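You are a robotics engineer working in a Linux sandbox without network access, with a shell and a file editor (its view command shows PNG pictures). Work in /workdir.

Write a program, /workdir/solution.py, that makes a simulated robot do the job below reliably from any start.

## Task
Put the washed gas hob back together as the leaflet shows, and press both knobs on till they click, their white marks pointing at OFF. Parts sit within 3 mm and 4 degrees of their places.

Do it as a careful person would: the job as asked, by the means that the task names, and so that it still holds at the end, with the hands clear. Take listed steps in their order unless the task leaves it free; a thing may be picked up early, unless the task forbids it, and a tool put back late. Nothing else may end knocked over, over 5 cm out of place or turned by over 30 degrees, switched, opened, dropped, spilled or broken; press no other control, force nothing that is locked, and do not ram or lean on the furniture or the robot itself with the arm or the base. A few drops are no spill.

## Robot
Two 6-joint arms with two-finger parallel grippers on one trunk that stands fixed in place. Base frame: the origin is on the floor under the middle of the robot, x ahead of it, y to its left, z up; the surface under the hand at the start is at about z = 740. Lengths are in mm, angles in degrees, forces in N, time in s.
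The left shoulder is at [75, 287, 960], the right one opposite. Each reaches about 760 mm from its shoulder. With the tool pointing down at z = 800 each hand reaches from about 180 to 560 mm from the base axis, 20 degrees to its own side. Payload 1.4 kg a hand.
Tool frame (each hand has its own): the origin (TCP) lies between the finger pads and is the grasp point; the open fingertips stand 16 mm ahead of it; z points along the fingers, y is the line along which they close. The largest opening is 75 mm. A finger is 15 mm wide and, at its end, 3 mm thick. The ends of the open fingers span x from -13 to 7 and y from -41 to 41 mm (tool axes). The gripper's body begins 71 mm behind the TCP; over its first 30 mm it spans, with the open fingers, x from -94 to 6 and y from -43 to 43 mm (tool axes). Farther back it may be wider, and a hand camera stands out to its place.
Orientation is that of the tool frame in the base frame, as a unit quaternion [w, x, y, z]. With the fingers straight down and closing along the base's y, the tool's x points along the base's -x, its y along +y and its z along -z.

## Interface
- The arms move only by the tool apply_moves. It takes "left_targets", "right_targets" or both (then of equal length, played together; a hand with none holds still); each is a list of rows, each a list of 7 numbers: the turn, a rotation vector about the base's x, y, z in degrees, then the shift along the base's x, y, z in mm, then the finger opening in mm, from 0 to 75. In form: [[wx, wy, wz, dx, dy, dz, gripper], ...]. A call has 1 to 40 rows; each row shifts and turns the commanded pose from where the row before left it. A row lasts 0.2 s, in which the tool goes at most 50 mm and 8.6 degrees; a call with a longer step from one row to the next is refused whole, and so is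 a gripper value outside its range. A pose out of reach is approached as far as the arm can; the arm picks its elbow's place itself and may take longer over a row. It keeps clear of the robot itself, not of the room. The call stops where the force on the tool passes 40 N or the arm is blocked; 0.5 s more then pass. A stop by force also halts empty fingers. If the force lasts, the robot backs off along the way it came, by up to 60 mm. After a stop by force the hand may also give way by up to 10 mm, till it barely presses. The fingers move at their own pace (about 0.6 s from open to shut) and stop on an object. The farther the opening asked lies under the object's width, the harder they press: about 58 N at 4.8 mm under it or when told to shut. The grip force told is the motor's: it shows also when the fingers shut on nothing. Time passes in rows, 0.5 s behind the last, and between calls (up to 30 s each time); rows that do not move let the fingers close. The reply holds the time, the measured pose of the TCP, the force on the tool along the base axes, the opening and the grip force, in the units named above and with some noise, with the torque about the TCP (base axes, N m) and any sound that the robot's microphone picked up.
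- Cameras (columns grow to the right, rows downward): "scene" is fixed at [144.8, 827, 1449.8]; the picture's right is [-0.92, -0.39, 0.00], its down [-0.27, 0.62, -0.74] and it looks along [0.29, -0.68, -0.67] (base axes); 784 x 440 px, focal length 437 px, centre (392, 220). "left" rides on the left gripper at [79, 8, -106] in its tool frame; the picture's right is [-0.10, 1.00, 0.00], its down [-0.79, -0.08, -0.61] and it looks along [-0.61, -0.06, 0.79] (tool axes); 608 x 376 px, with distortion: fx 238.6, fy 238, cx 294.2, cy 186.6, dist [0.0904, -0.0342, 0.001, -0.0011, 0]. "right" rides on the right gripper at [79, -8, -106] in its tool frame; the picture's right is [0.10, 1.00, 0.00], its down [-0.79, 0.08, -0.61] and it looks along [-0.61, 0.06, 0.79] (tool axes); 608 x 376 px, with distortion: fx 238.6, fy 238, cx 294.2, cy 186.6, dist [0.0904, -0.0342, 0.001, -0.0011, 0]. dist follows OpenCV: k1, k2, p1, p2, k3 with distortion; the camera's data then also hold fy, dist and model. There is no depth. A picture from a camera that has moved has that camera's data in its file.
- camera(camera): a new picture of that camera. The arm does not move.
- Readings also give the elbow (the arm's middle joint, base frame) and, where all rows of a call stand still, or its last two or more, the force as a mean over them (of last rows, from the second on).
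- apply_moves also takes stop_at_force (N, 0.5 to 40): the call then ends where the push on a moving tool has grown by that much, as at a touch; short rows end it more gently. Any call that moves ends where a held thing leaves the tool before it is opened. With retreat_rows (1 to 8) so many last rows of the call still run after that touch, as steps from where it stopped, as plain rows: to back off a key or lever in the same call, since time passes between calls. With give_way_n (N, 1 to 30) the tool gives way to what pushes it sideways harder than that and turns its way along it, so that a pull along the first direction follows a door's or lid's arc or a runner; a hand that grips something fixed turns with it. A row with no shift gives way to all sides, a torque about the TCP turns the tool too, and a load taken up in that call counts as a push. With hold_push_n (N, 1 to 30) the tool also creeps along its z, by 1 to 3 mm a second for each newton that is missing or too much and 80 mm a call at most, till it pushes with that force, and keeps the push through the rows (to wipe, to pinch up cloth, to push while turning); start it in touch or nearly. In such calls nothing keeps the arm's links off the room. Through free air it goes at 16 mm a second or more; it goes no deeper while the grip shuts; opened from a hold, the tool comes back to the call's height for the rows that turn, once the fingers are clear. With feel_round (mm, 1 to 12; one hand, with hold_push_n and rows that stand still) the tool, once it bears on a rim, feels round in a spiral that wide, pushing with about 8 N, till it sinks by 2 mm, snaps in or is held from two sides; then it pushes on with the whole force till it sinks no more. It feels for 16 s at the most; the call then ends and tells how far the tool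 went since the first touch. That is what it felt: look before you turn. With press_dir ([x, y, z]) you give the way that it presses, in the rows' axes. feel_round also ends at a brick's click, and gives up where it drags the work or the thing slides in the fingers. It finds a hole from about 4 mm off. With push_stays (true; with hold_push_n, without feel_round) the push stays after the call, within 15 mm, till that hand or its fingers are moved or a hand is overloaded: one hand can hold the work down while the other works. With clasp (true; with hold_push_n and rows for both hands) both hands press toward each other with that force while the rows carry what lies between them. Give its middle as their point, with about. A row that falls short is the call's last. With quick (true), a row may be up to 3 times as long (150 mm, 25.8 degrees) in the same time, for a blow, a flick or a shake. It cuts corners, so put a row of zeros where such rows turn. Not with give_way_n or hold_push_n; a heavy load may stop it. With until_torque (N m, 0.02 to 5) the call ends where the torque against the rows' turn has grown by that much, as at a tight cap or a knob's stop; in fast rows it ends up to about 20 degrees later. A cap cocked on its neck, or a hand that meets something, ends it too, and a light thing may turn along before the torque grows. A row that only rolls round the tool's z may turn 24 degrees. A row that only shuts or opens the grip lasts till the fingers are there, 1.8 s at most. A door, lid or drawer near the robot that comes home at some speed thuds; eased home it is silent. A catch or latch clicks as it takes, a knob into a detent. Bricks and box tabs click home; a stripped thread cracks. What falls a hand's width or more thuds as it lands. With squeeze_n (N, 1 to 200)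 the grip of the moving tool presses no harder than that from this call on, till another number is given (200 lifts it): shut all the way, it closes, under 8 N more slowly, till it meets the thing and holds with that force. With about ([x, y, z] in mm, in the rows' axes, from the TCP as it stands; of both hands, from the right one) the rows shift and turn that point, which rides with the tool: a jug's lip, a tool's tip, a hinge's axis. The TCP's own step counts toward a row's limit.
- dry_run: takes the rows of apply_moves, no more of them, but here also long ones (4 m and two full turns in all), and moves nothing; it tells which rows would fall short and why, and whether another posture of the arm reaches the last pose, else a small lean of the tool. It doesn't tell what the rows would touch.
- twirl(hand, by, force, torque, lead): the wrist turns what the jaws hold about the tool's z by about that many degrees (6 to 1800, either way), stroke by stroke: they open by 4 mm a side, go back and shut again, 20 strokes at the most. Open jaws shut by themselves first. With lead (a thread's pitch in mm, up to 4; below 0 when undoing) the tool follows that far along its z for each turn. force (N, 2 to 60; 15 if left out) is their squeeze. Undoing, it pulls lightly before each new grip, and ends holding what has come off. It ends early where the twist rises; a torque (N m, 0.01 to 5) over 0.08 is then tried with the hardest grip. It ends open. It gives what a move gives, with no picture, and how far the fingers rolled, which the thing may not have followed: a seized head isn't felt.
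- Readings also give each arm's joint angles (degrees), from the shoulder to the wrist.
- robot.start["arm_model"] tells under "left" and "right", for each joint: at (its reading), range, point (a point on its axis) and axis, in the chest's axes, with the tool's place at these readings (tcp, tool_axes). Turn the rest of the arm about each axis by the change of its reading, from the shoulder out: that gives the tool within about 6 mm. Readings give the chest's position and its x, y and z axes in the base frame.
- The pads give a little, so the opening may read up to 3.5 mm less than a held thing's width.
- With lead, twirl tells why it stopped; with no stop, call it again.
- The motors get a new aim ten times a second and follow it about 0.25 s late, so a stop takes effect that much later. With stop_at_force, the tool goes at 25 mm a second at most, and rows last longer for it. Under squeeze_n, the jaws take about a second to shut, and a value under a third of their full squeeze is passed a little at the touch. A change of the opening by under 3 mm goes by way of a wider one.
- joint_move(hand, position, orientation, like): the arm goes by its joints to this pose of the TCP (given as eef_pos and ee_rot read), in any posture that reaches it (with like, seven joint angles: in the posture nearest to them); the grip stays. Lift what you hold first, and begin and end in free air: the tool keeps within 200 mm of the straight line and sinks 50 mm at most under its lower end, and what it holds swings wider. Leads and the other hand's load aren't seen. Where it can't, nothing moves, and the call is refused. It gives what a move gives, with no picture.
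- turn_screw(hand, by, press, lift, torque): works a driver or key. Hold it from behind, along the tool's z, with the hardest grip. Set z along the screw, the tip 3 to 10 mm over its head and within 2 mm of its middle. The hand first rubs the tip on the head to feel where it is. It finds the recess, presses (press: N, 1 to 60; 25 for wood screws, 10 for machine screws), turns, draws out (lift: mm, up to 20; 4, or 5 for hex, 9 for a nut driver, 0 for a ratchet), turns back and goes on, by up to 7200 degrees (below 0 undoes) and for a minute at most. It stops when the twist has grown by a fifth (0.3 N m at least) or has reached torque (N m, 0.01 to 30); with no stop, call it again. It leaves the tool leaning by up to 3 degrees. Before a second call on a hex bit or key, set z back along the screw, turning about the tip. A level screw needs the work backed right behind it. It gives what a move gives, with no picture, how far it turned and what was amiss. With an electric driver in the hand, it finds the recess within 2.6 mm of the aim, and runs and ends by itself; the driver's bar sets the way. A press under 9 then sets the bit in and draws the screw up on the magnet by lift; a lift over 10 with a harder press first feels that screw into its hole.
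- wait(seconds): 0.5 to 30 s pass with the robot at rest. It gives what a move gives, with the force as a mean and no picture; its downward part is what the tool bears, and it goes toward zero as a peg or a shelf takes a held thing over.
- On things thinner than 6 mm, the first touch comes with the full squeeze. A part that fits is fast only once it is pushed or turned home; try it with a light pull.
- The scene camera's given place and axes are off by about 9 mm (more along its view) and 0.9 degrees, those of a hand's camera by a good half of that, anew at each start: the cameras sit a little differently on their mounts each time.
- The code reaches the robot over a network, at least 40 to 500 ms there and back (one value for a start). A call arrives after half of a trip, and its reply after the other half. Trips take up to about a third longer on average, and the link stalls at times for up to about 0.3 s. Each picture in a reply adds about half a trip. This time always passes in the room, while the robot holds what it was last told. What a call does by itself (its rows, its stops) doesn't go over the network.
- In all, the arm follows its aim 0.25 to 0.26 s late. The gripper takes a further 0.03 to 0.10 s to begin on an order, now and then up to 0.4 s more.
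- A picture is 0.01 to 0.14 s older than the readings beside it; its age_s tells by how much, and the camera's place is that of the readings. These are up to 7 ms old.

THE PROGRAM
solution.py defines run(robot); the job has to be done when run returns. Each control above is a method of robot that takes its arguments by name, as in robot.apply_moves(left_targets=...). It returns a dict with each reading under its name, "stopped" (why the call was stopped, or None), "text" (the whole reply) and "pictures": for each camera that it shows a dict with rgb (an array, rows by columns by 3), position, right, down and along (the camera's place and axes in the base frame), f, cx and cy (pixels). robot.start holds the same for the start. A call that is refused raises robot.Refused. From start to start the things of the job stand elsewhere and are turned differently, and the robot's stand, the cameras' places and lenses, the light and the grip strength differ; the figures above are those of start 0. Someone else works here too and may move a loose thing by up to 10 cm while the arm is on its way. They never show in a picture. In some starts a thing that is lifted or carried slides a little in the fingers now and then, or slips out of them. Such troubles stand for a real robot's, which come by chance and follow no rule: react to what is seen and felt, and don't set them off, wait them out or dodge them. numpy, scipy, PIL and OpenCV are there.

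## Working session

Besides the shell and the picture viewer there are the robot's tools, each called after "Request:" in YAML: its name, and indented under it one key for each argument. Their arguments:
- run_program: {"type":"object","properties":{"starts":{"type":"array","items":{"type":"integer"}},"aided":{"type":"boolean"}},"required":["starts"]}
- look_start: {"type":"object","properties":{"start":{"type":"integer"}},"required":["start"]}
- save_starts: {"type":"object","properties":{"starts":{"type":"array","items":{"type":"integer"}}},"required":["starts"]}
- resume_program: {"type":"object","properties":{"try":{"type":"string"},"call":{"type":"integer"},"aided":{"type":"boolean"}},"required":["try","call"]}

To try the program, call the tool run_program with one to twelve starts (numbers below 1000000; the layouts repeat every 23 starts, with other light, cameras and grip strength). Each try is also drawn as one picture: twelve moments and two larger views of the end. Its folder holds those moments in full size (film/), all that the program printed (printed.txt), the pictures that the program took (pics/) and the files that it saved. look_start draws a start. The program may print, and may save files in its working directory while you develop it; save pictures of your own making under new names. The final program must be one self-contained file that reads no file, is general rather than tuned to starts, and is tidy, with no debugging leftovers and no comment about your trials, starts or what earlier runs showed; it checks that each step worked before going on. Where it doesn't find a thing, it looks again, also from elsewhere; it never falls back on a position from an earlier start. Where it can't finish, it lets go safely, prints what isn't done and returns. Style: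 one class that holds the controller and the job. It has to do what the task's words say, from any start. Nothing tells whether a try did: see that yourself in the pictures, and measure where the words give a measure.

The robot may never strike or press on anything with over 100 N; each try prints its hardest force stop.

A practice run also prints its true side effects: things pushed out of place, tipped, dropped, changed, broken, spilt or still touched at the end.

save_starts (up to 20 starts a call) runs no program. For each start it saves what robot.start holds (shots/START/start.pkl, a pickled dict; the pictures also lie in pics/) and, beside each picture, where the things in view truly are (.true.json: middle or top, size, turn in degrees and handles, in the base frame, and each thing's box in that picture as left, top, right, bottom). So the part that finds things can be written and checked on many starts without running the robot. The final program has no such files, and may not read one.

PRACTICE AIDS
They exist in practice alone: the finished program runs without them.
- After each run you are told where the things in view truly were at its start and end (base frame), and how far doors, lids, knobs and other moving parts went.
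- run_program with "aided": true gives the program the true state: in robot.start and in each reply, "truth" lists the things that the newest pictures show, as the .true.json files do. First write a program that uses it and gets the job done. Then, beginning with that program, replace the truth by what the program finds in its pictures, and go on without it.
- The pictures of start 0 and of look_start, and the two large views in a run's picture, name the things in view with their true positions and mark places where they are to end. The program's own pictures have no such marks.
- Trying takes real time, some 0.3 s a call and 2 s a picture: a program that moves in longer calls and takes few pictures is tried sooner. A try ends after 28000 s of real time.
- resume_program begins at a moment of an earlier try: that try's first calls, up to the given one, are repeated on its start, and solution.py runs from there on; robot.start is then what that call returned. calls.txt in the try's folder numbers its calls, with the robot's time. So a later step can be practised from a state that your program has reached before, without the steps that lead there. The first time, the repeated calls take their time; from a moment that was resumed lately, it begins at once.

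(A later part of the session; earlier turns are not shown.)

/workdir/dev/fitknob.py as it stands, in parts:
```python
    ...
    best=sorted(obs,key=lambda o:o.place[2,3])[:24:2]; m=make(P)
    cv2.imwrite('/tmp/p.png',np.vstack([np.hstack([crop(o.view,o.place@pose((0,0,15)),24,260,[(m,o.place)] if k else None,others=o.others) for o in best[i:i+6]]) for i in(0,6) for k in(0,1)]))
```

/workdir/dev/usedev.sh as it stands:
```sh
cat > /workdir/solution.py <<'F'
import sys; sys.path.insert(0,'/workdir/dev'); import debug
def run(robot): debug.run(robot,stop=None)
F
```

Request:
run_program:
  starts: [300,301,302,303,304,305,306,307,308,309]

```text
start 300: the program ran to its end; ended at 834 s after 366 calls; force stops 0; side effects: none; picture: runs/045_start300/film.png
truly, at the start (base frame, mm): gas hob middle [615.0, -40.0, 776.0], turned -90.0 degrees; drip ring middle [502.0, 332.0, 748.0], turned 124.0 degrees; large burner crown middle [454.0, -301.0, 749.0], turned -87.0 degrees; large burner cap middle [415.0, 124.0, 748.0], turned -103.0 degrees; pan support middle [682.0, 289.0, 765.0], turned -86.0 degrees; knob bezel middle [452.0, 44.0, 744.0], turned -98.0 degrees; drip ring middle [532.0, -424.0, 748.0], turned -154.0 degrees; small burner crown middle [471.0, 207.0, 749.0], turned -41.0 degrees; small burner cap middle [405.0, -175.0, 748.0], turned -85.0 degrees; pan support middle [755.0, -386.0, 765.0], turned 138.0 degrees; knob bezel middle [443.0, -111.0, 744.0], turned -106.0 degrees; hob knob middle [441.0, -29.0, 755.0], turned 88.0 degrees; hob knob middle [556.0, -313.0, 755.0], turned 22.0 degrees; pot of basil middle [90.0, 720.0, 1000.0], turned 90.0 degrees; colander middle [330.0, 780.0, 953.0], turned 110.0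 degrees
truly, at the end (base frame, mm): gas hob middle [615.0, -40.0, 776.0], turned -90.0 degrees; drip ring middle [648.0, 52.0, 798.0], turned 116.0 degrees; large burner crown middle [649.0, 53.0, 811.0], turned -37.0 degrees; large burner cap middle [649.0, 53.0, 822.0], turned -83.0 degrees; pan support middle [650.0, 52.0, 815.0], turned -90.0 degrees; knob bezel middle [528.0, 52.0, 794.0], turned -128.0 degrees; drip ring middle [650.0, -132.0, 798.0], turned -105.0 degrees; small burner crown middle [649.0, -133.0, 811.0], turned -69.0 degrees; small burner cap middle [649.0, -133.0, 822.0], turned -85.0 degrees; pan support middle [649.0, -133.0, 815.0], turned -180.0 degrees; knob bezel middle [527.0, -133.0, 794.0], turned -96.0 degrees; hob knob middle [527.0, 53.0, 814.0], turned -88.0 degrees; hob knob middle [527.0, -133.0, 814.0], turned -89.0 degrees; pot of basil middle [90.0, 720.0, 1000.0], turned 90.0 degrees; colander middle [330.0, 780.0, 953.0], turned 110.0 degrees
The hob is put together.

start 301: the program ran to its end; ended at 905 s after 438 calls; force stops 0; side effects: none; picture: runs/045_start301/film.png
truly, at the start (base frame, mm): gas hob middle [580.0, -61.0, 776.0], turned -89.0 degrees; drip ring middle [429.0, 377.0, 748.0], turned -168.0 degrees; large burner crown middle [335.0, -291.0, 749.0], turned -42.0 degrees; large burner cap middle [429.0, 237.0, 748.0], turned 15.0 degrees; pan support middle [697.0, 281.0, 765.0], turned 169.0 degrees; knob bezel middle [386.0, -195.0, 744.0], turned 145.0 degrees; drip ring middle [417.0, -448.0, 748.0], turned -77.0 degrees; small burner crown middle [368.0, 85.0, 749.0], turned 146.0 degrees; small burner cap middle [450.0, -299.0, 748.0], turned -94.0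 degrees; pan support middle [689.0, -358.0, 765.0], turned -100.0 degrees; knob bezel middle [369.0, -119.0, 744.0], turned -27.0 degrees; hob knob middle [414.0, -18.0, 755.0], turned -155.0 degrees; hob knob middle [558.0, -449.0, 755.0], turned 67.0 degrees; potato middle [580.0, 740.0, 937.0], turned 90.0 degrees
truly, at the end (base frame, mm): gas hob middle [580.0, -61.0, 776.0], turned -89.0 degrees; drip ring middle [613.0, 31.0, 798.0], turned 173.0 degrees; large burner crown middle [613.0, 32.0, 811.0], turned -11.0 degrees; large burner cap middle [613.0, 32.0, 822.0], turned -4.0 degrees; pan support middle [613.0, 32.0, 815.0], turned -179.0 degrees; knob bezel middle [494.0, -156.0, 794.0], turned 126.0 degrees; drip ring middle [615.0, -154.0, 798.0], turned -26.0 degrees; small burner crown middle [616.0, -154.0, 811.0], turned 117.0 degrees; small burner cap middle [616.0, -154.0, 822.0], turned -123.0 degrees; pan support middle [616.0, -154.0, 815.0], turned -89.0 degrees; knob bezel middle [491.0, 30.0, 794.0], turned 4.0 degrees; hob knob middle [490.0, 30.0, 814.0], turned -91.0 degrees; hob knob middle [493.0, -156.0, 814.0], turned -90.0 degrees
Trying again: the pan support is not where it was
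Trying again: the hob knob does not go down into its place
The hob is put together.

start 302: the program ran to its end; ended at 768 s after 339 calls; force stops 0; side effects: none; picture: runs/045_start302/film.png
truly, at the start (base frame, mm): gas hob middle [492.0, 12.0, 776.0], turned -95.0 degrees; drip ring middle [441.0, 365.0, 748.0], turned -48.0 degrees; large burner crown middle [267.0, -249.0, 749.0], turned -94.0 degrees; large burner cap middle [275.0, 190.0, 748.0], turned -79.0 degrees; pan support middle [632.0, 351.0, 765.0], turned 159.0 degrees; knob bezel middle [291.0, 15.0, 744.0], turned -83.0 degrees; drip ring middle [301.0, -388.0, 748.0], turned 165.0 degrees; small burner crown middle [303.0, 304.0, 749.0], turned 151.0 degrees; small burner cap middle [264.0, -162.0, 748.0], turned -105.0 degrees; pan support middle [502.0, -358.0, 765.0], turned -121.0 degrees; knob bezel middle [303.0, -51.0, 744.0], turned -105.0 degrees; hob knob middle [280.0, 89.0, 755.0], turned 78.0 degrees; hob knob middle [342.0, -278.0, 755.0], turned -45.0 degrees
truly, at the end (base frame, mm): gas hob middle [492.0, 12.0, 776.0], turned -95.0 degrees; drip ring middle [535.0, 102.0, 798.0], turned -82.0 degrees; large burner crown middle [534.0, 102.0, 811.0], turned -39.0 degrees; large burner cap middle [534.0, 101.0, 822.0], turned -5.0 degrees; pan support middle [535.0, 102.0, 815.0], turned 175.0 degrees; knob bezel middle [412.0, 113.0, 794.0], turned -38.0 degrees; drip ring middle [519.0, -82.0, 798.0], turned -127.0 degrees; small burner crown middle [518.0, -83.0, 811.0], turned 115.0 degrees; small burner cap middle [517.0, -83.0, 822.0], turned -140.0 degrees; pan support middle [518.0, -83.0, 815.0], turned -95.0 degrees; knob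 bezel middle [397.0, -72.0, 794.0], turned -140.0 degrees; hob knob middle [412.0, 113.0, 814.0], turned -94.0 degrees; hob knob middle [396.0, -73.0, 814.0], turned -97.0 degrees
The hob is put together.

start 303: the program ran to its end; ended at 767 s after 350 calls; force stops 0; side effects: none; picture: runs/045_start303/film.png
truly, at the start (base frame, mm): gas hob middle [487.0, -27.0, 776.0], turned -88.0 degrees; drip ring middle [289.0, 371.0, 748.0], turned 140.0 degrees; large burner crown middle [267.0, -293.0, 749.0], turned 83.0 degrees; large burner cap middle [309.0, 136.0, 748.0], turned -176.0 degrees; pan support middle [515.0, 276.0, 765.0], turned 103.0 degrees; knob bezel middle [312.0, 29.0, 744.0], turned -115.0 degrees; drip ring middle [328.0, -409.0, 748.0], turned -178.0 degrees; small burner crown middle [321.0, 243.0, 749.0], turned 56.0 degrees; small burner cap middle [283.0, -215.0, 748.0], turned -80.0 degrees; pan support middle [499.0, -381.0, 765.0], turned -164.0 degrees; knob bezel middle [298.0, -102.0, 744.0], turned -58.0 degrees; hob knob middle [298.0, -35.0, 755.0], turned 96.0 degrees; hob knob middle [358.0, -297.0, 755.0], turned -51.0 degrees
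truly, at the end (base frame, mm): gas hob middle [487.0, -27.0, 776.0], turned -88.0 degrees; drip ring middle [518.0, 67.0, 798.0], turned 163.0 degrees; large burner crown middle [517.0, 68.0, 811.0], turned -140.0 degrees; large burner cap middle [517.0, 67.0, 822.0], turned -175.0 degrees; pan support middle [518.0, 67.0, 815.0], turned 92.0 degrees; knob bezel middle [396.0, 63.0, 794.0], turned -114.0 degrees; drip ring middle [525.0, -118.0, 798.0], turned -101.0 degrees; small burner crown middle [524.0, -118.0, 811.0], turned 7.0 degrees; small burner cap middle [524.0, -118.0, 822.0], turned -109.0 degrees; pan support middle [524.0, -119.0, 815.0], turned -88.0 degrees; knob bezel middle [402.0, -122.0, 794.0], turned -78.0 degrees; hob knob middle [396.0, 63.0, 814.0], turned -88.0 degrees; hob knob middle [402.0, -123.0, 814.0], turned -88.0 degrees; colander middle [180.0, 780.0, 953.0], turned 110.0 degrees
Trying again: the left arm was stopped: stopped in row 9 (left hand): the held thing left the tool; the commanded pose is now the measured one
Trying again: the right arm was stopped: stopped in row 9 (right hand): the held thing left the tool; the commanded pose is now the measured one
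Trying again: the large burner crown is not where it was
The hob is put together.

start 304: the program ran to its end; ended at 938 s after 413 calls; force stops 0; side effects: none; picture: runs/045_start304/film.png
truly, at the start (base frame, mm): gas hob middle [593.0, 79.0, 776.0], turned -90.0 degrees; drip ring middle [383.0, 423.0, 748.0], turned -48.0 degrees; large burner crown middle [512.0, -177.0, 749.0], turned -162.0 degrees; large burner cap middle [411.0, 250.0, 748.0], turned 169.0 degrees; pan support middle [685.0, 441.0, 765.0], turned 147.0 degrees; knob bezel middle [383.0, 169.0, 744.0], turned -68.0 degrees; drip ring middle [389.0, -336.0, 748.0], turned 50.0 degrees; small burner crown middle [510.0, 354.0, 749.0], turned 174.0 degrees; small burner cap middle [378.0, -142.0, 748.0], turned -94.0 degrees; pan support middle [648.0, -272.0, 765.0], turned 172.0 degrees; knob bezel middle [422.0, 17.0, 744.0], turned -68.0 degrees; hob knob middle [371.0, -45.0, 755.0], turned -4.0 degrees; hob knob middle [515.0, -300.0, 755.0], turned 0.0 degrees
truly, at the end (base frame, mm): gas hob middle [593.0, 79.0, 776.0], turned -90.0 degrees; drip ring middle [629.0, 171.0, 798.0], turned -89.0 degrees; large burner crown middle [628.0, 172.0, 811.0], turned -132.0 degrees; large burner cap middle [628.0, 172.0, 822.0], turned -129.0 degrees; pan support middle [627.0, 172.0, 815.0], turned 180.0 degrees; knob bezel middle [505.0, 173.0, 794.0], turned -47.0 degrees; drip ring middle [628.0, -14.0, 798.0], turned 124.0 degrees; small burner crown middle [627.0, -14.0, 811.0], turned 134.0 degrees; small burner cap middle [628.0, -14.0, 822.0], turned -64.0 degrees; pan support middle [627.0, -14.0, 815.0], turned -180.0 degrees; knob bezel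 middle [505.0, -14.0, 794.0], turned -88.0 degrees; hob knob middle [505.0, 172.0, 814.0], turned -89.0 degrees; hob knob middle [505.0, -14.0, 814.0], turned -89.0 degrees
Trying again: the large burner cap is not where it was
Trying again: the hob knob does not go down into its place
The hob is put together.

start 305: the program ran to its end; ended at 752 s after 341 calls; force stops 0; side effects: none; picture: runs/045_start305/film.png
truly, at the start (base frame, mm): gas hob middle [548.0, 27.0, 776.0], turned -87.0 degrees; drip ring middle [384.0, 406.0, 748.0], turned -160.0 degrees; large burner crown middle [380.0, -248.0, 749.0], turned -88.0 degrees; large burner cap middle [351.0, 160.0, 748.0], turned -93.0 degrees; pan support middle [609.0, 336.0, 765.0], turned 118.0 degrees; knob bezel middle [374.0, 60.0, 744.0], turned 173.0 degrees; drip ring middle [398.0, -408.0, 748.0], turned 105.0 degrees; small burner crown middle [331.0, 279.0, 749.0], turned 64.0 degrees; small burner cap middle [376.0, -73.0, 748.0], turned -90.0 degrees; pan support middle [602.0, -322.0, 765.0], turned -28.0 degrees; knob bezel middle [334.0, -142.0, 744.0], turned 97.0 degrees; hob knob middle [303.0, -57.0, 755.0], turned 121.0 degrees; hob knob middle [451.0, -218.0, 755.0], turned -167.0 degrees
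truly, at the end (base frame, mm): gas hob middle [548.0, 27.0, 776.0], turned -87.0 degrees; drip ring middle [578.0, 121.0, 798.0], turned 139.0 degrees; large burner crown middle [577.0, 122.0, 811.0], turned -45.0 degrees; large burner cap middle [577.0, 122.0, 822.0], turned -80.0 degrees; pan support middle [577.0, 121.0, 815.0], turned 93.0 degrees; knob bezel middle [456.0, 115.0, 794.0], turned 146.0 degrees; drip ring middle [587.0, -64.0, 798.0], turned 166.0 degrees; small burner crown middle [587.0, -64.0, 811.0], turned 27.0 degrees; small burner cap middle [587.0, -64.0, 822.0], turned -97.0 degrees; pan support middle [586.0, -65.0, 815.0], turned 3.0 degrees; knob bezel middle [464.0, -70.0, 794.0], turned 70.0 degrees; hob knob middle [455.0, 116.0, 814.0], turned -87.0 degrees; hob knob middle [464.0, -70.0, 814.0], turned -87.0 degrees
Trying again: the drip ring is not where it was
The hob is put together.

start 306: the program ran to its end; ended at 823 s after 388 calls; force stops 0; side effects: none; picture: runs/045_start306/film.png
truly, at the start (base frame, mm): gas hob middle [451.0, -33.0, 776.0], turned -92.0 degrees; drip ring middle [291.0, 373.0, 748.0], turned 109.0 degrees; large burner crown middle [240.0, -131.0, 749.0], turned -7.0 degrees; large burner cap middle [205.0, 179.0, 748.0], turned 93.0 degrees; pan support middle [536.0, 303.0, 765.0], turned 111.0 degrees; knob bezel middle [252.0, -44.0, 744.0], turned 93.0 degrees; drip ring middle [302.0, -469.0, 748.0], turned -124.0 degrees; small burner crown middle [307.0, 245.0, 749.0], turned 110.0 degrees; small burner cap middle [206.0, -244.0, 748.0], turned -6.0 degrees; pan support middle [587.0, -381.0, 765.0], turned -70.0 degrees; knob bezel middle [272.0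, 106.0, 744.0], turned 65.0 degrees; hob knob middle [201.0, 48.0, 755.0], turned -32.0 degrees; hob knob middle [385.0, -275.0, 755.0], turned -109.0 degrees; leaflet middle [694.0, -56.0, 873.0], turned -91.0 degrees
truly, at the end (base frame, mm): gas hob middle [451.0, -33.0, 776.0], turned -92.0 degrees; drip ring middle [487.0, 59.0, 798.0], turned 35.0 degrees; large burner crown middle [487.0, 60.0, 811.0], turned 51.0 degrees; large burner cap middle [488.0, 60.0, 822.0], turned -39.0 degrees; pan support middle [488.0, 59.0, 815.0], turned 88.0 degrees; knob bezel middle [359.0, -123.0, 794.0], turned 32.0 degrees; drip ring middle [484.0, -127.0, 798.0], turned -63.0 degrees; small burner crown middle [483.0, -127.0, 811.0], turned 60.0 degrees; small burner cap middle [483.0, -127.0, 822.0], turned 82.0 degrees; pan support middle [482.0, -127.0, 815.0], turned -92.0 degrees; knob bezel middle [365.0, 62.0, 794.0], turned 114.0 degrees; hob knob middle [365.0, 63.0, 814.0], turned -91.0 degrees; hob knob middle [360.0, -123.0, 814.0], turned -92.0 degrees; potato middle [430.0, 740.0, 937.0], turned 90.0 degrees
Trying again: the large burner cap does not go down into its place
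The hob is put together.

start 307: the program ran to its end; ended at 806 s after 371 calls; force stops 0; side effects: none; picture: runs/045_start307/film.png
truly, at the start (base frame, mm): gas hob middle [621.0, -15.0, 776.0], turned -90.0 degrees; drip ring middle [484.0, 338.0, 748.0], turned -165.0 degrees; large burner crown middle [430.0, -268.0, 749.0], turned -96.0 degrees; large burner cap middle [402.0, 188.0, 748.0], turned 7.0 degrees; pan support middle [659.0, 299.0, 765.0], turned -108.0 degrees; knob bezel middle [442.0, 89.0, 744.0], turned 140.0 degrees; drip ring middle [492.0, -433.0, 748.0], turned -106.0 degrees; small burner crown middle [502.0, 224.0, 749.0], turned 45.0 degrees; small burner cap middle [443.0, -186.0, 748.0], turned -61.0 degrees; pan support middle [676.0, -327.0, 765.0], turned 101.0 degrees; knob bezel middle [417.0, -103.0, 744.0], turned 168.0 degrees; hob knob middle [433.0, 11.0, 755.0], turned 160.0 degrees; hob knob middle [527.0, -305.0, 755.0], turned 165.0 degrees
truly, at the end (base frame, mm): gas hob middle [621.0, -15.0, 776.0], turned -90.0 degrees; drip ring middle [655.0, 78.0, 798.0], turned 154.0 degrees; large burner crown middle [656.0, 78.0, 811.0], turned -56.0 degrees; large burner cap middle [656.0, 78.0, 822.0], turned 37.0 degrees; pan support middle [656.0, 78.0, 815.0], turned -90.0 degrees; knob bezel middle [533.0, 79.0, 794.0], turned 128.0 degrees; drip ring middle [656.0, -107.0, 798.0], turned -41.0 degrees; small burner crown middle [655.0, -108.0, 811.0], turned 45.0 degrees; small burner cap middle [656.0, -108.0, 822.0], turned -61.0 degrees; pan support middle [656.0, -108.0, 815.0], turned 90.0 degrees; knob bezel middle [532.0, -107.0, 794.0], turned -162.0 degrees;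 hob knob middle [533.0, 78.0, 814.0], turned -92.0 degrees; hob knob middle [533.0, -108.0, 814.0], turned -91.0 degrees
Trying again: the knob bezel is not where it was
The hob is put together.

start 308: the program ran to its end; ended at 827 s after 339 calls; force stops 0; side effects: none; picture: runs/045_start308/film.png
truly, at the start (base frame, mm): gas hob middle [526.0, -19.0, 776.0], turned -87.0 degrees; drip ring middle [356.0, 367.0, 748.0], turned -3.0 degrees; large burner crown middle [333.0, -322.0, 749.0], turned 37.0 degrees; large burner cap middle [327.0, 114.0, 748.0], turned -92.0 degrees; pan support middle [579.0, 337.0, 765.0], turned 158.0 degrees; knob bezel middle [332.0, 48.0, 744.0], turned -90.0 degrees; drip ring middle [396.0, -465.0, 748.0], turned -43.0 degrees; small burner crown middle [414.0, 224.0, 749.0], turned -161.0 degrees; small burner cap middle [344.0, -194.0, 748.0], turned -50.0 degrees; pan support middle [612.0, -375.0, 765.0], turned 92.0 degrees; knob bezel middle [300.0, 181.0, 744.0], turned -3.0 degrees; hob knob middle [358.0, -121.0, 755.0], turned -78.0 degrees; hob knob middle [487.0, -263.0, 755.0], turned -59.0 degrees
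truly, at the end (base frame, mm): gas hob middle [526.0, -19.0, 776.0], turned -87.0 degrees; drip ring middle [557.0, 77.0, 798.0], turned -26.0 degrees; large burner crown middle [556.0, 76.0, 811.0], turned 150.0 degrees; large burner cap middle [556.0, 75.0, 822.0], turned -31.0 degrees; pan support middle [557.0, 75.0, 815.0], turned -177.0 degrees; knob bezel middle [443.0, -116.0, 794.0], turned -116.0 degrees; drip ring middle [565.0, -110.0, 798.0], turned 13.0 degrees; small burner crown middle [565.0, -111.0, 811.0], turned -148.0 degrees; small burner cap middle [566.0, -110.0, 822.0], turned -47.0 degrees; pan support middle [565.0, -109.0, 815.0], turned 93.0 degrees; knob bezel middle [434.0, 70.0, 794.0], turned 29.0 degrees; hob knob middle [434.0, 70.0, 814.0], turned -87.0 degrees; hob knob middle [443.0, -116.0, 814.0], turned -86.0 degrees
Trying again: the large burner cap lies elsewhere than planned
The hob is put together.

start 309: the program ran to its end; ended at 705 s after 323 calls; force stops 0; side effects: none; picture: runs/045_start309/film.png
truly, at the start (base frame, mm): gas hob middle [540.0, 14.0, 776.0], turned -88.0 degrees; drip ring middle [419.0, 389.0, 748.0], turned -13.0 degrees; large burner crown middle [356.0, -295.0, 749.0], turned -67.0 degrees; large burner cap middle [346.0, -80.0, 748.0], turned -96.0 degrees; pan support middle [623.0, 375.0, 765.0], turned 1.0 degrees; knob bezel middle [498.0, 272.0, 744.0], turned 100.0 degrees; drip ring middle [329.0, -428.0, 748.0], turned -108.0 degrees; small burner crown middle [355.0, 213.0, 749.0], turned 59.0 degrees; small burner cap middle [361.0, -202.0, 748.0], turned -110.0 degrees; pan support middle [665.0, -326.0, 765.0], turned 73.0 degrees; knob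 bezel middle [446.0, -252.0, 744.0], turned -66.0 degrees; hob knob middle [354.0, 102.0, 755.0], turned -62.0 degrees; hob knob middle [455.0, -370.0, 755.0], turned -166.0 degrees
truly, at the end (base frame, mm): gas hob middle [540.0, 14.0, 776.0], turned -88.0 degrees; drip ring middle [572.0, 107.0, 798.0], turned -64.0 degrees; large burner crown middle [572.0, 108.0, 811.0], turned -35.0 degrees; large burner cap middle [572.0, 108.0, 822.0], turned -53.0 degrees; pan support middle [571.0, 107.0, 815.0], turned 2.0 degrees; knob bezel middle [449.0, 103.0, 794.0], turned 91.0 degrees; drip ring middle [578.0, -78.0, 798.0], turned -47.0 degrees; small burner crown middle [577.0, -78.0, 811.0], turned 22.0 degrees; small burner cap middle [577.0, -78.0, 822.0], turned -97.0 degrees; pan support middle [577.0, -78.0, 815.0], turned 92.0 degrees; knob bezel middle [454.0, -82.0, 794.0], turned -63.0 degrees; hob knob middle [449.0, 104.0, 814.0], turned -88.0 degrees; hob knob middle [455.0, -82.0, 814.0], turned -87.0 degrees
The hob is put together.
```

View /workdir/runs/045_start301/film.png

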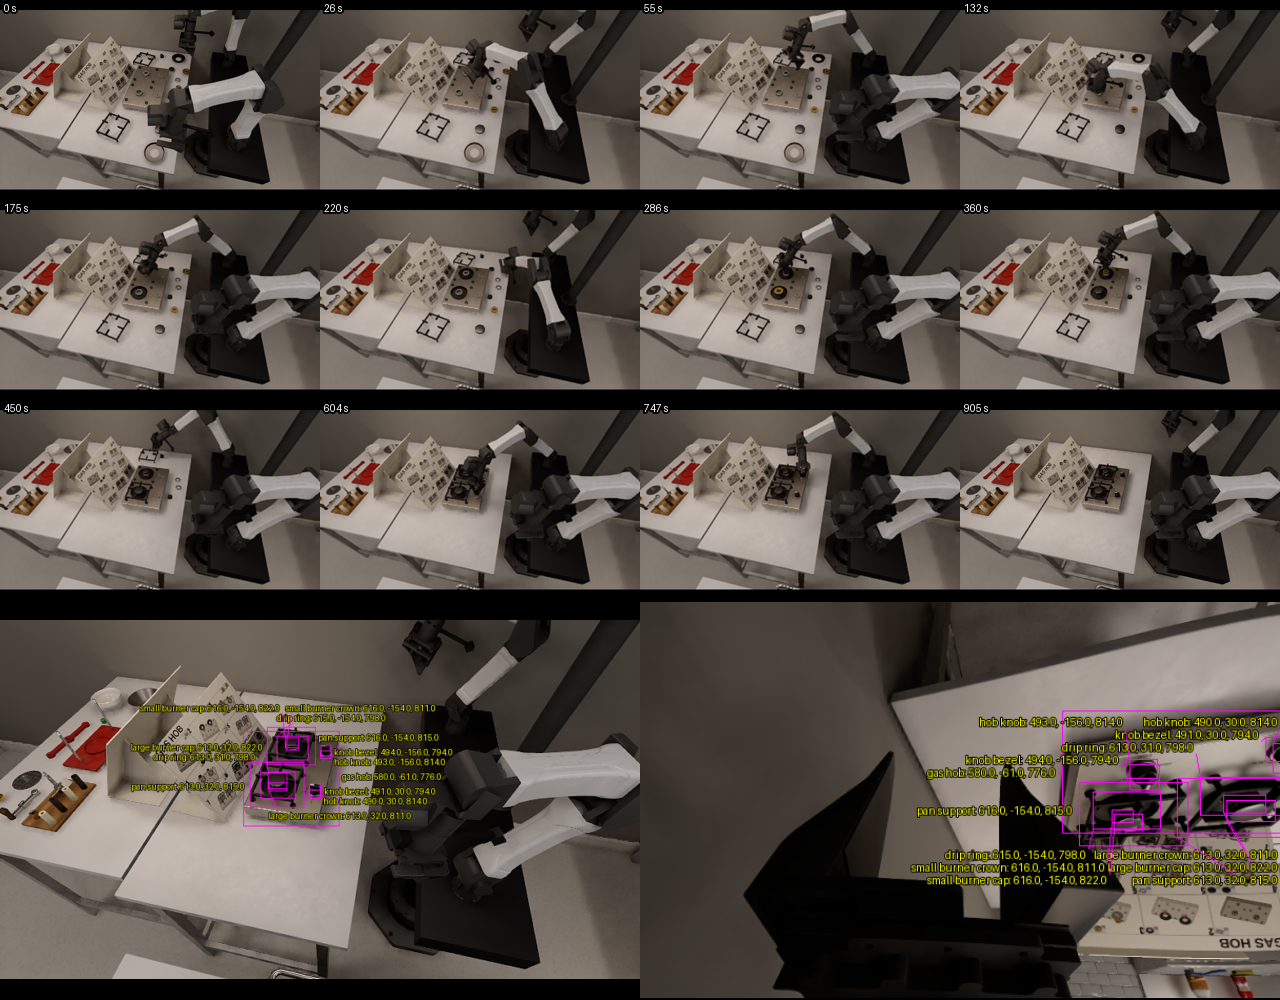

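```bash
cd /workdir; ls runs/045_start301/pics | wc -l; ls runs/045_start301/pics | tail -8; tail -5 runs/045_start301/calls.txt; ls runs/045_start301/pics | grep png | tr '\n' ' ' | cut -c1-3000
```

```text
314
468_right.json
468_right.png
470_right.json
470_right.png
472_right.json
472_right.png
479_right.json
479_right.png
434 893.0 s camera
435 894.7 s apply_moves
436 897.1 s apply_moves
437 898.9 s apply_moves
438 905.2 s apply_moves
000_left.png 000_right.png 000_scene.png 006_left.png 009_left.png 011_left.png 014_left.png 016_left.png 019_left.png 021_left.png 026_right.png 029_right.png 031_right.png 034_right.png 036_right.png 039_right.png 041_right.png 045_left.png 049_left.png 052_left.png 055_left.png 057_left.png 059_left.png 063_left.png 068_left.png 072_right.png 075_right.png 078_right.png 081_right.png 083_right.png 086_right.png 091_right.png 097_left.png 100_left.png 102_left.png 104_left.png 107_left.png 110_left.png 112_left.png 115_left.png 117_left.png 119_left.png 123_left.png 127_right.png 130_right.png 133_right.png 136_right.png 138_right.png 140_right.png 143_right.png 147_right.png 151_left.png 154_left.png 157_left.png 159_left.png 162_left.png 164_left.png 168_left.png 172_right.png 175_right.png 178_right.png 181_right.png 183_right.png 185_right.png 189_right.png 193_left.png 196_left.png 199_left.png 202_left.png 204_left.png 206_left.png 208_left.png 212_left.png 216_right.png 220_right.png 223_right.png 226_right.png 228_right.png 231_right.png 233_right.png 235_right.png 237_right.png 240_right.png 242_right.png 244_right.png 246_right.png 248_right.png 252_right.png 256_left.png 259_left.png 262_left.png 264_left.png 266_left.png 268_left.png 272_left.png 276_right.png 279_right.png 282_right.png 284_right.png 286_right.png 288_right.png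 290_right.png 292_right.png 295_right.png 299_right.png 301_right.png 304_right.png 307_right.png 309_right.png 311_right.png 314_right.png 316_right.png 323_right.png 326_right.png 330_right.png 333_right.png 336_right.png 338_right.png 340_right.png 342_right.png 344_right.png 346_right.png 350_right.png 359_right.png 361_right.png 363_right.png 373_right.png 375_right.png 377_right.png 386_right.png 388_right.png 390_right.png 392_right.png 394_right.png 396_right.png 398_right.png 408_right.png 410_right.png 412_right.png 425_right.png 428_right.png 433_right.png 436_right.png 438_right.png 441_right.png 445_right.png 448_right.png 452_right.png 454_right.png 457_right.png 460_right.png 463_right.png 465_right.png 468_right.png 470_right.png 472_right.png 479_right.png 
```

```bash
cd /workdir; sh dev/usedev.sh
```

```text
(no output)
```

Request:
run_program:
  starts: [301,304,306]
  aided: true

```text
start 301: the program ran to its end; ended at 780 s after 387 calls; force stops 0; side effects: none; picture: runs/046_start301/film.png
truly, at the start (base frame, mm): gas hob middle [580.0, -61.0, 776.0], turned -89.0 degrees; drip ring middle [429.0, 377.0, 748.0], turned -168.0 degrees; large burner crown middle [335.0, -291.0, 749.0], turned -42.0 degrees; large burner cap middle [429.0, 237.0, 748.0], turned 15.0 degrees; pan support middle [697.0, 281.0, 765.0], turned 169.0 degrees; knob bezel middle [386.0, -195.0, 744.0], turned 145.0 degrees; drip ring middle [417.0, -448.0, 748.0], turned -77.0 degrees; small burner crown middle [368.0, 85.0, 749.0], turned 146.0 degrees; small burner cap middle [450.0, -299.0, 748.0], turned -94.0 degrees; pan support middle [689.0, -358.0, 765.0], turned -100.0 degrees; knob bezel middle [369.0, -119.0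, 744.0], turned -27.0 degrees; hob knob middle [414.0, -18.0, 755.0], turned -155.0 degrees; hob knob middle [558.0, -449.0, 755.0], turned 67.0 degrees; potato middle [580.0, 740.0, 937.0], turned 90.0 degrees
truly, at the end (base frame, mm): gas hob middle [580.0, -61.0, 776.0], turned -89.0 degrees; drip ring middle [613.0, 31.0, 798.0], turned 173.0 degrees; large burner crown middle [613.0, 32.0, 811.0], turned -11.0 degrees; large burner cap middle [613.0, 32.0, 822.0], turned -3.0 degrees; pan support middle [612.0, 32.0, 815.0], turned -179.0 degrees; knob bezel middle [494.0, -155.0, 794.0], turned 127.0 degrees; drip ring middle [616.0, -153.0, 798.0], turned 16.0 degrees; small burner crown middle [616.0, -154.0, 811.0], turned 118.0 degrees; small burner cap middle [616.0, -154.0, 822.0], turned -123.0 degrees; pan support middle [616.0, -153.0, 815.0], turned -89.0 degrees; knob bezel middle [490.0, 30.0, 794.0], turned 4.0 degrees; hob knob middle [490.0, 30.0, 814.0], turned -91.0 degrees; hob knob middle [493.0, -156.0, 814.0], turned -89.0 degrees
Trying again: the drip ring is not where it was
The hob is put together.

start 304: the program ran to its end; ended at 833 s after 355 calls; force stops 0; side effects: none; picture: runs/046_start304/film.png
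truly, at the start (base frame, mm): gas hob middle [593.0, 79.0, 776.0], turned -90.0 degrees; drip ring middle [383.0, 423.0, 748.0], turned -48.0 degrees; large burner crown middle [512.0, -177.0, 749.0], turned -162.0 degrees; large burner cap middle [411.0, 250.0, 748.0], turned 169.0 degrees; pan support middle [685.0, 441.0, 765.0], turned 147.0 degrees; knob bezel middle [383.0, 169.0, 744.0], turned -68.0 degrees; drip ring middle [389.0, -336.0, 748.0], turned 50.0 degrees; small burner crown middle [510.0, 354.0, 749.0], turned 174.0 degrees; small burner cap middle [378.0, -142.0, 748.0], turned -94.0 degrees; pan support middle [648.0, -272.0, 765.0], turned 172.0 degrees; knob bezel middle [422.0, 17.0, 744.0], turned -68.0 degrees; hob knob middle [371.0, -45.0, 755.0], turned -4.0 degrees; hob knob middle [515.0, -300.0, 755.0], turned 0.0 degrees
truly, at the end (base frame, mm): gas hob middle [593.0, 79.0, 776.0], turned -90.0 degrees; drip ring middle [629.0, 172.0, 798.0], turned -92.0 degrees; large burner crown middle [628.0, 171.0, 811.0], turned -122.0 degrees; large burner cap middle [628.0, 172.0, 822.0], turned 141.0 degrees; pan support middle [628.0, 172.0, 815.0], turned 180.0 degrees; knob bezel middle [505.0, 172.0, 794.0], turned -48.0 degrees; drip ring middle [628.0, -14.0, 798.0], turned 130.0 degrees; small burner crown middle [627.0, -14.0, 811.0], turned 134.0 degrees; small burner cap middle [628.0, -14.0, 822.0], turned -64.0 degrees; pan support middle [628.0, -14.0, 815.0], turned 180.0 degrees; knob bezel middle [506.0, -14.0, 794.0], turned -88.0 degrees; hob knob middle [505.0, 172.0, 814.0], turned -90.0 degrees; hob knob middle [505.0, -14.0, 814.0], turned -91.0 degrees
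Trying again: the left arm was stopped: stopped in row 10 (left hand): the held thing left the tool; the commanded pose is now the measured one
The hob is put together.

start 306: the program ran to its end; ended at 685 s after 304 calls; force stops 0; side effects: none; picture: runs/046_start306/film.png
truly, at the start (base frame, mm): gas hob middle [451.0, -33.0, 776.0], turned -92.0 degrees; drip ring middle [291.0, 373.0, 748.0], turned 109.0 degrees; large burner crown middle [240.0, -131.0, 749.0], turned -7.0 degrees; large burner cap middle [205.0, 179.0, 748.0], turned 93.0 degrees; pan support middle [536.0, 303.0, 765.0], turned 111.0 degrees; knob bezel middle [252.0, -44.0, 744.0], turned 93.0 degrees; drip ring middle [302.0, -469.0, 748.0], turned -124.0 degrees; small burner crown middle [307.0, 245.0, 749.0], turned 110.0 degrees; small burner cap middle [206.0, -244.0, 748.0], turned -6.0 degrees; pan support middle [587.0, -381.0, 765.0], turned -70.0 degrees; knob bezel middle [272.0, 106.0, 744.0], turned 65.0 degrees; hob knob middle [201.0, 48.0, 755.0], turned -32.0 degrees; hob knob middle [385.0, -275.0, 755.0], turned -109.0 degrees; leaflet middle [694.0, -56.0, 873.0], turned -91.0 degrees
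truly, at the end (base frame, mm): gas hob middle [451.0, -33.0, 776.0], turned -92.0 degrees; drip ring middle [488.0, 59.0, 798.0], turned 34.0 degrees; large burner crown middle [487.0, 59.0, 811.0], turned 41.0 degrees; large burner cap middle [487.0, 59.0, 822.0], turned -9.0 degrees; pan support middle [488.0, 59.0, 815.0], turned 88.0 degrees; knob bezel middle [359.0, -123.0, 794.0], turned 32.0 degrees; drip ring middle [483.0, -126.0, 798.0], turned -63.0 degrees; small burner crown middle [482.0, -127.0, 811.0], turned 59.0 degrees; small burner cap middle [482.0, -127.0, 822.0], turned 102.0 degrees; pan support middle [483.0, -126.0, 815.0], turned -92.0 degrees; knob bezel middle [366.0, 62.0, 794.0], turned 114.0 degrees; hob knob middle [365.0, 63.0, 814.0], turned -91.0 degrees; hob knob middle [360.0, -123.0, 814.0], turned -92.0 degrees; potato middle [430.0, 740.0, 937.0], turned 90.0 degrees
The hob is put together.
```

```bash
cd /workdir; cat > /tmp/raw.py <<'E'
import sys,glob,cv2,numpy as np
run=sys.argv[1]; a,b=map(int,sys.argv[2:4]); cols=int(sys.argv[4]) if len(sys.argv)>4 else 8
ims=[]
for f in sorted(glob.glob(f'/workdir/runs/{run}/pics/*.png')):
    n=int(f.split('/')[-1].split('_')[0])
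    if a<=n<=b:
        im=cv2.imread(f)[::-1,::-1]; H,W=im.shape[:2]
        c=im[120:250,W//2-70:W//2+80]; c=(255*np.clip(c/np.percentile(im,90),0,1)**.6).astype('u1'); c=cv2.resize(c,None,fx=1.6,fy=1.6,interpolation=cv2.INTER_CUBIC); cv2.putText(c,str(n),(3,14),0,.5,(0,255,255),1); ims.append(c)
while len(ims)%cols: ims.append(0*ims[0])
cv2.imwrite('/tmp/p.png',np.vstack([np.hstack(ims[i:i+cols]) for i in range(0,len(ims),cols)]))
E
python3 /tmp/raw.py 045_start301 326 480 7; awk '$1>=305 && $1<=400' runs/045_start301/calls.txt | awk '{printf "%s:%s ", $1, substr($4,1,1)}'
```

```text
305:c 306:a 307:c 308:a 309:a 310:c 311:a 312:a 313:a 314:a 315:a 316:a 317:a 318:a 319:c 320:a 321:c 322:a 323:c 324:a 325:a 326:a 327:a 328:a 329:a 330:a 331:a 332:c 333:a 334:c 335:a 336:c 337:a 338:a 339:a 340:a 341:a 342:a 343:a 344:a 345:c 346:a 347:c 348:a 349:c 350:a 351:c 352:a 353:c 354:a 355:c 356:a 357:c 358:a 359:a 360:a 361:a 362:a 363:a 364:a 365:a 366:c 367:a 368:c 369:a 370:c 371:a 372:a 373:a 374:a 375:a 376:a 377:a 378:a 379:a 380:a 381:a 382:c 383:a 384:a 385:c 386:a 387:a 388:a 389:a 390:c 391:a 392:a 393:c 394:a 395:c 396:a 397:a 398:c 399:a 400:a 
```

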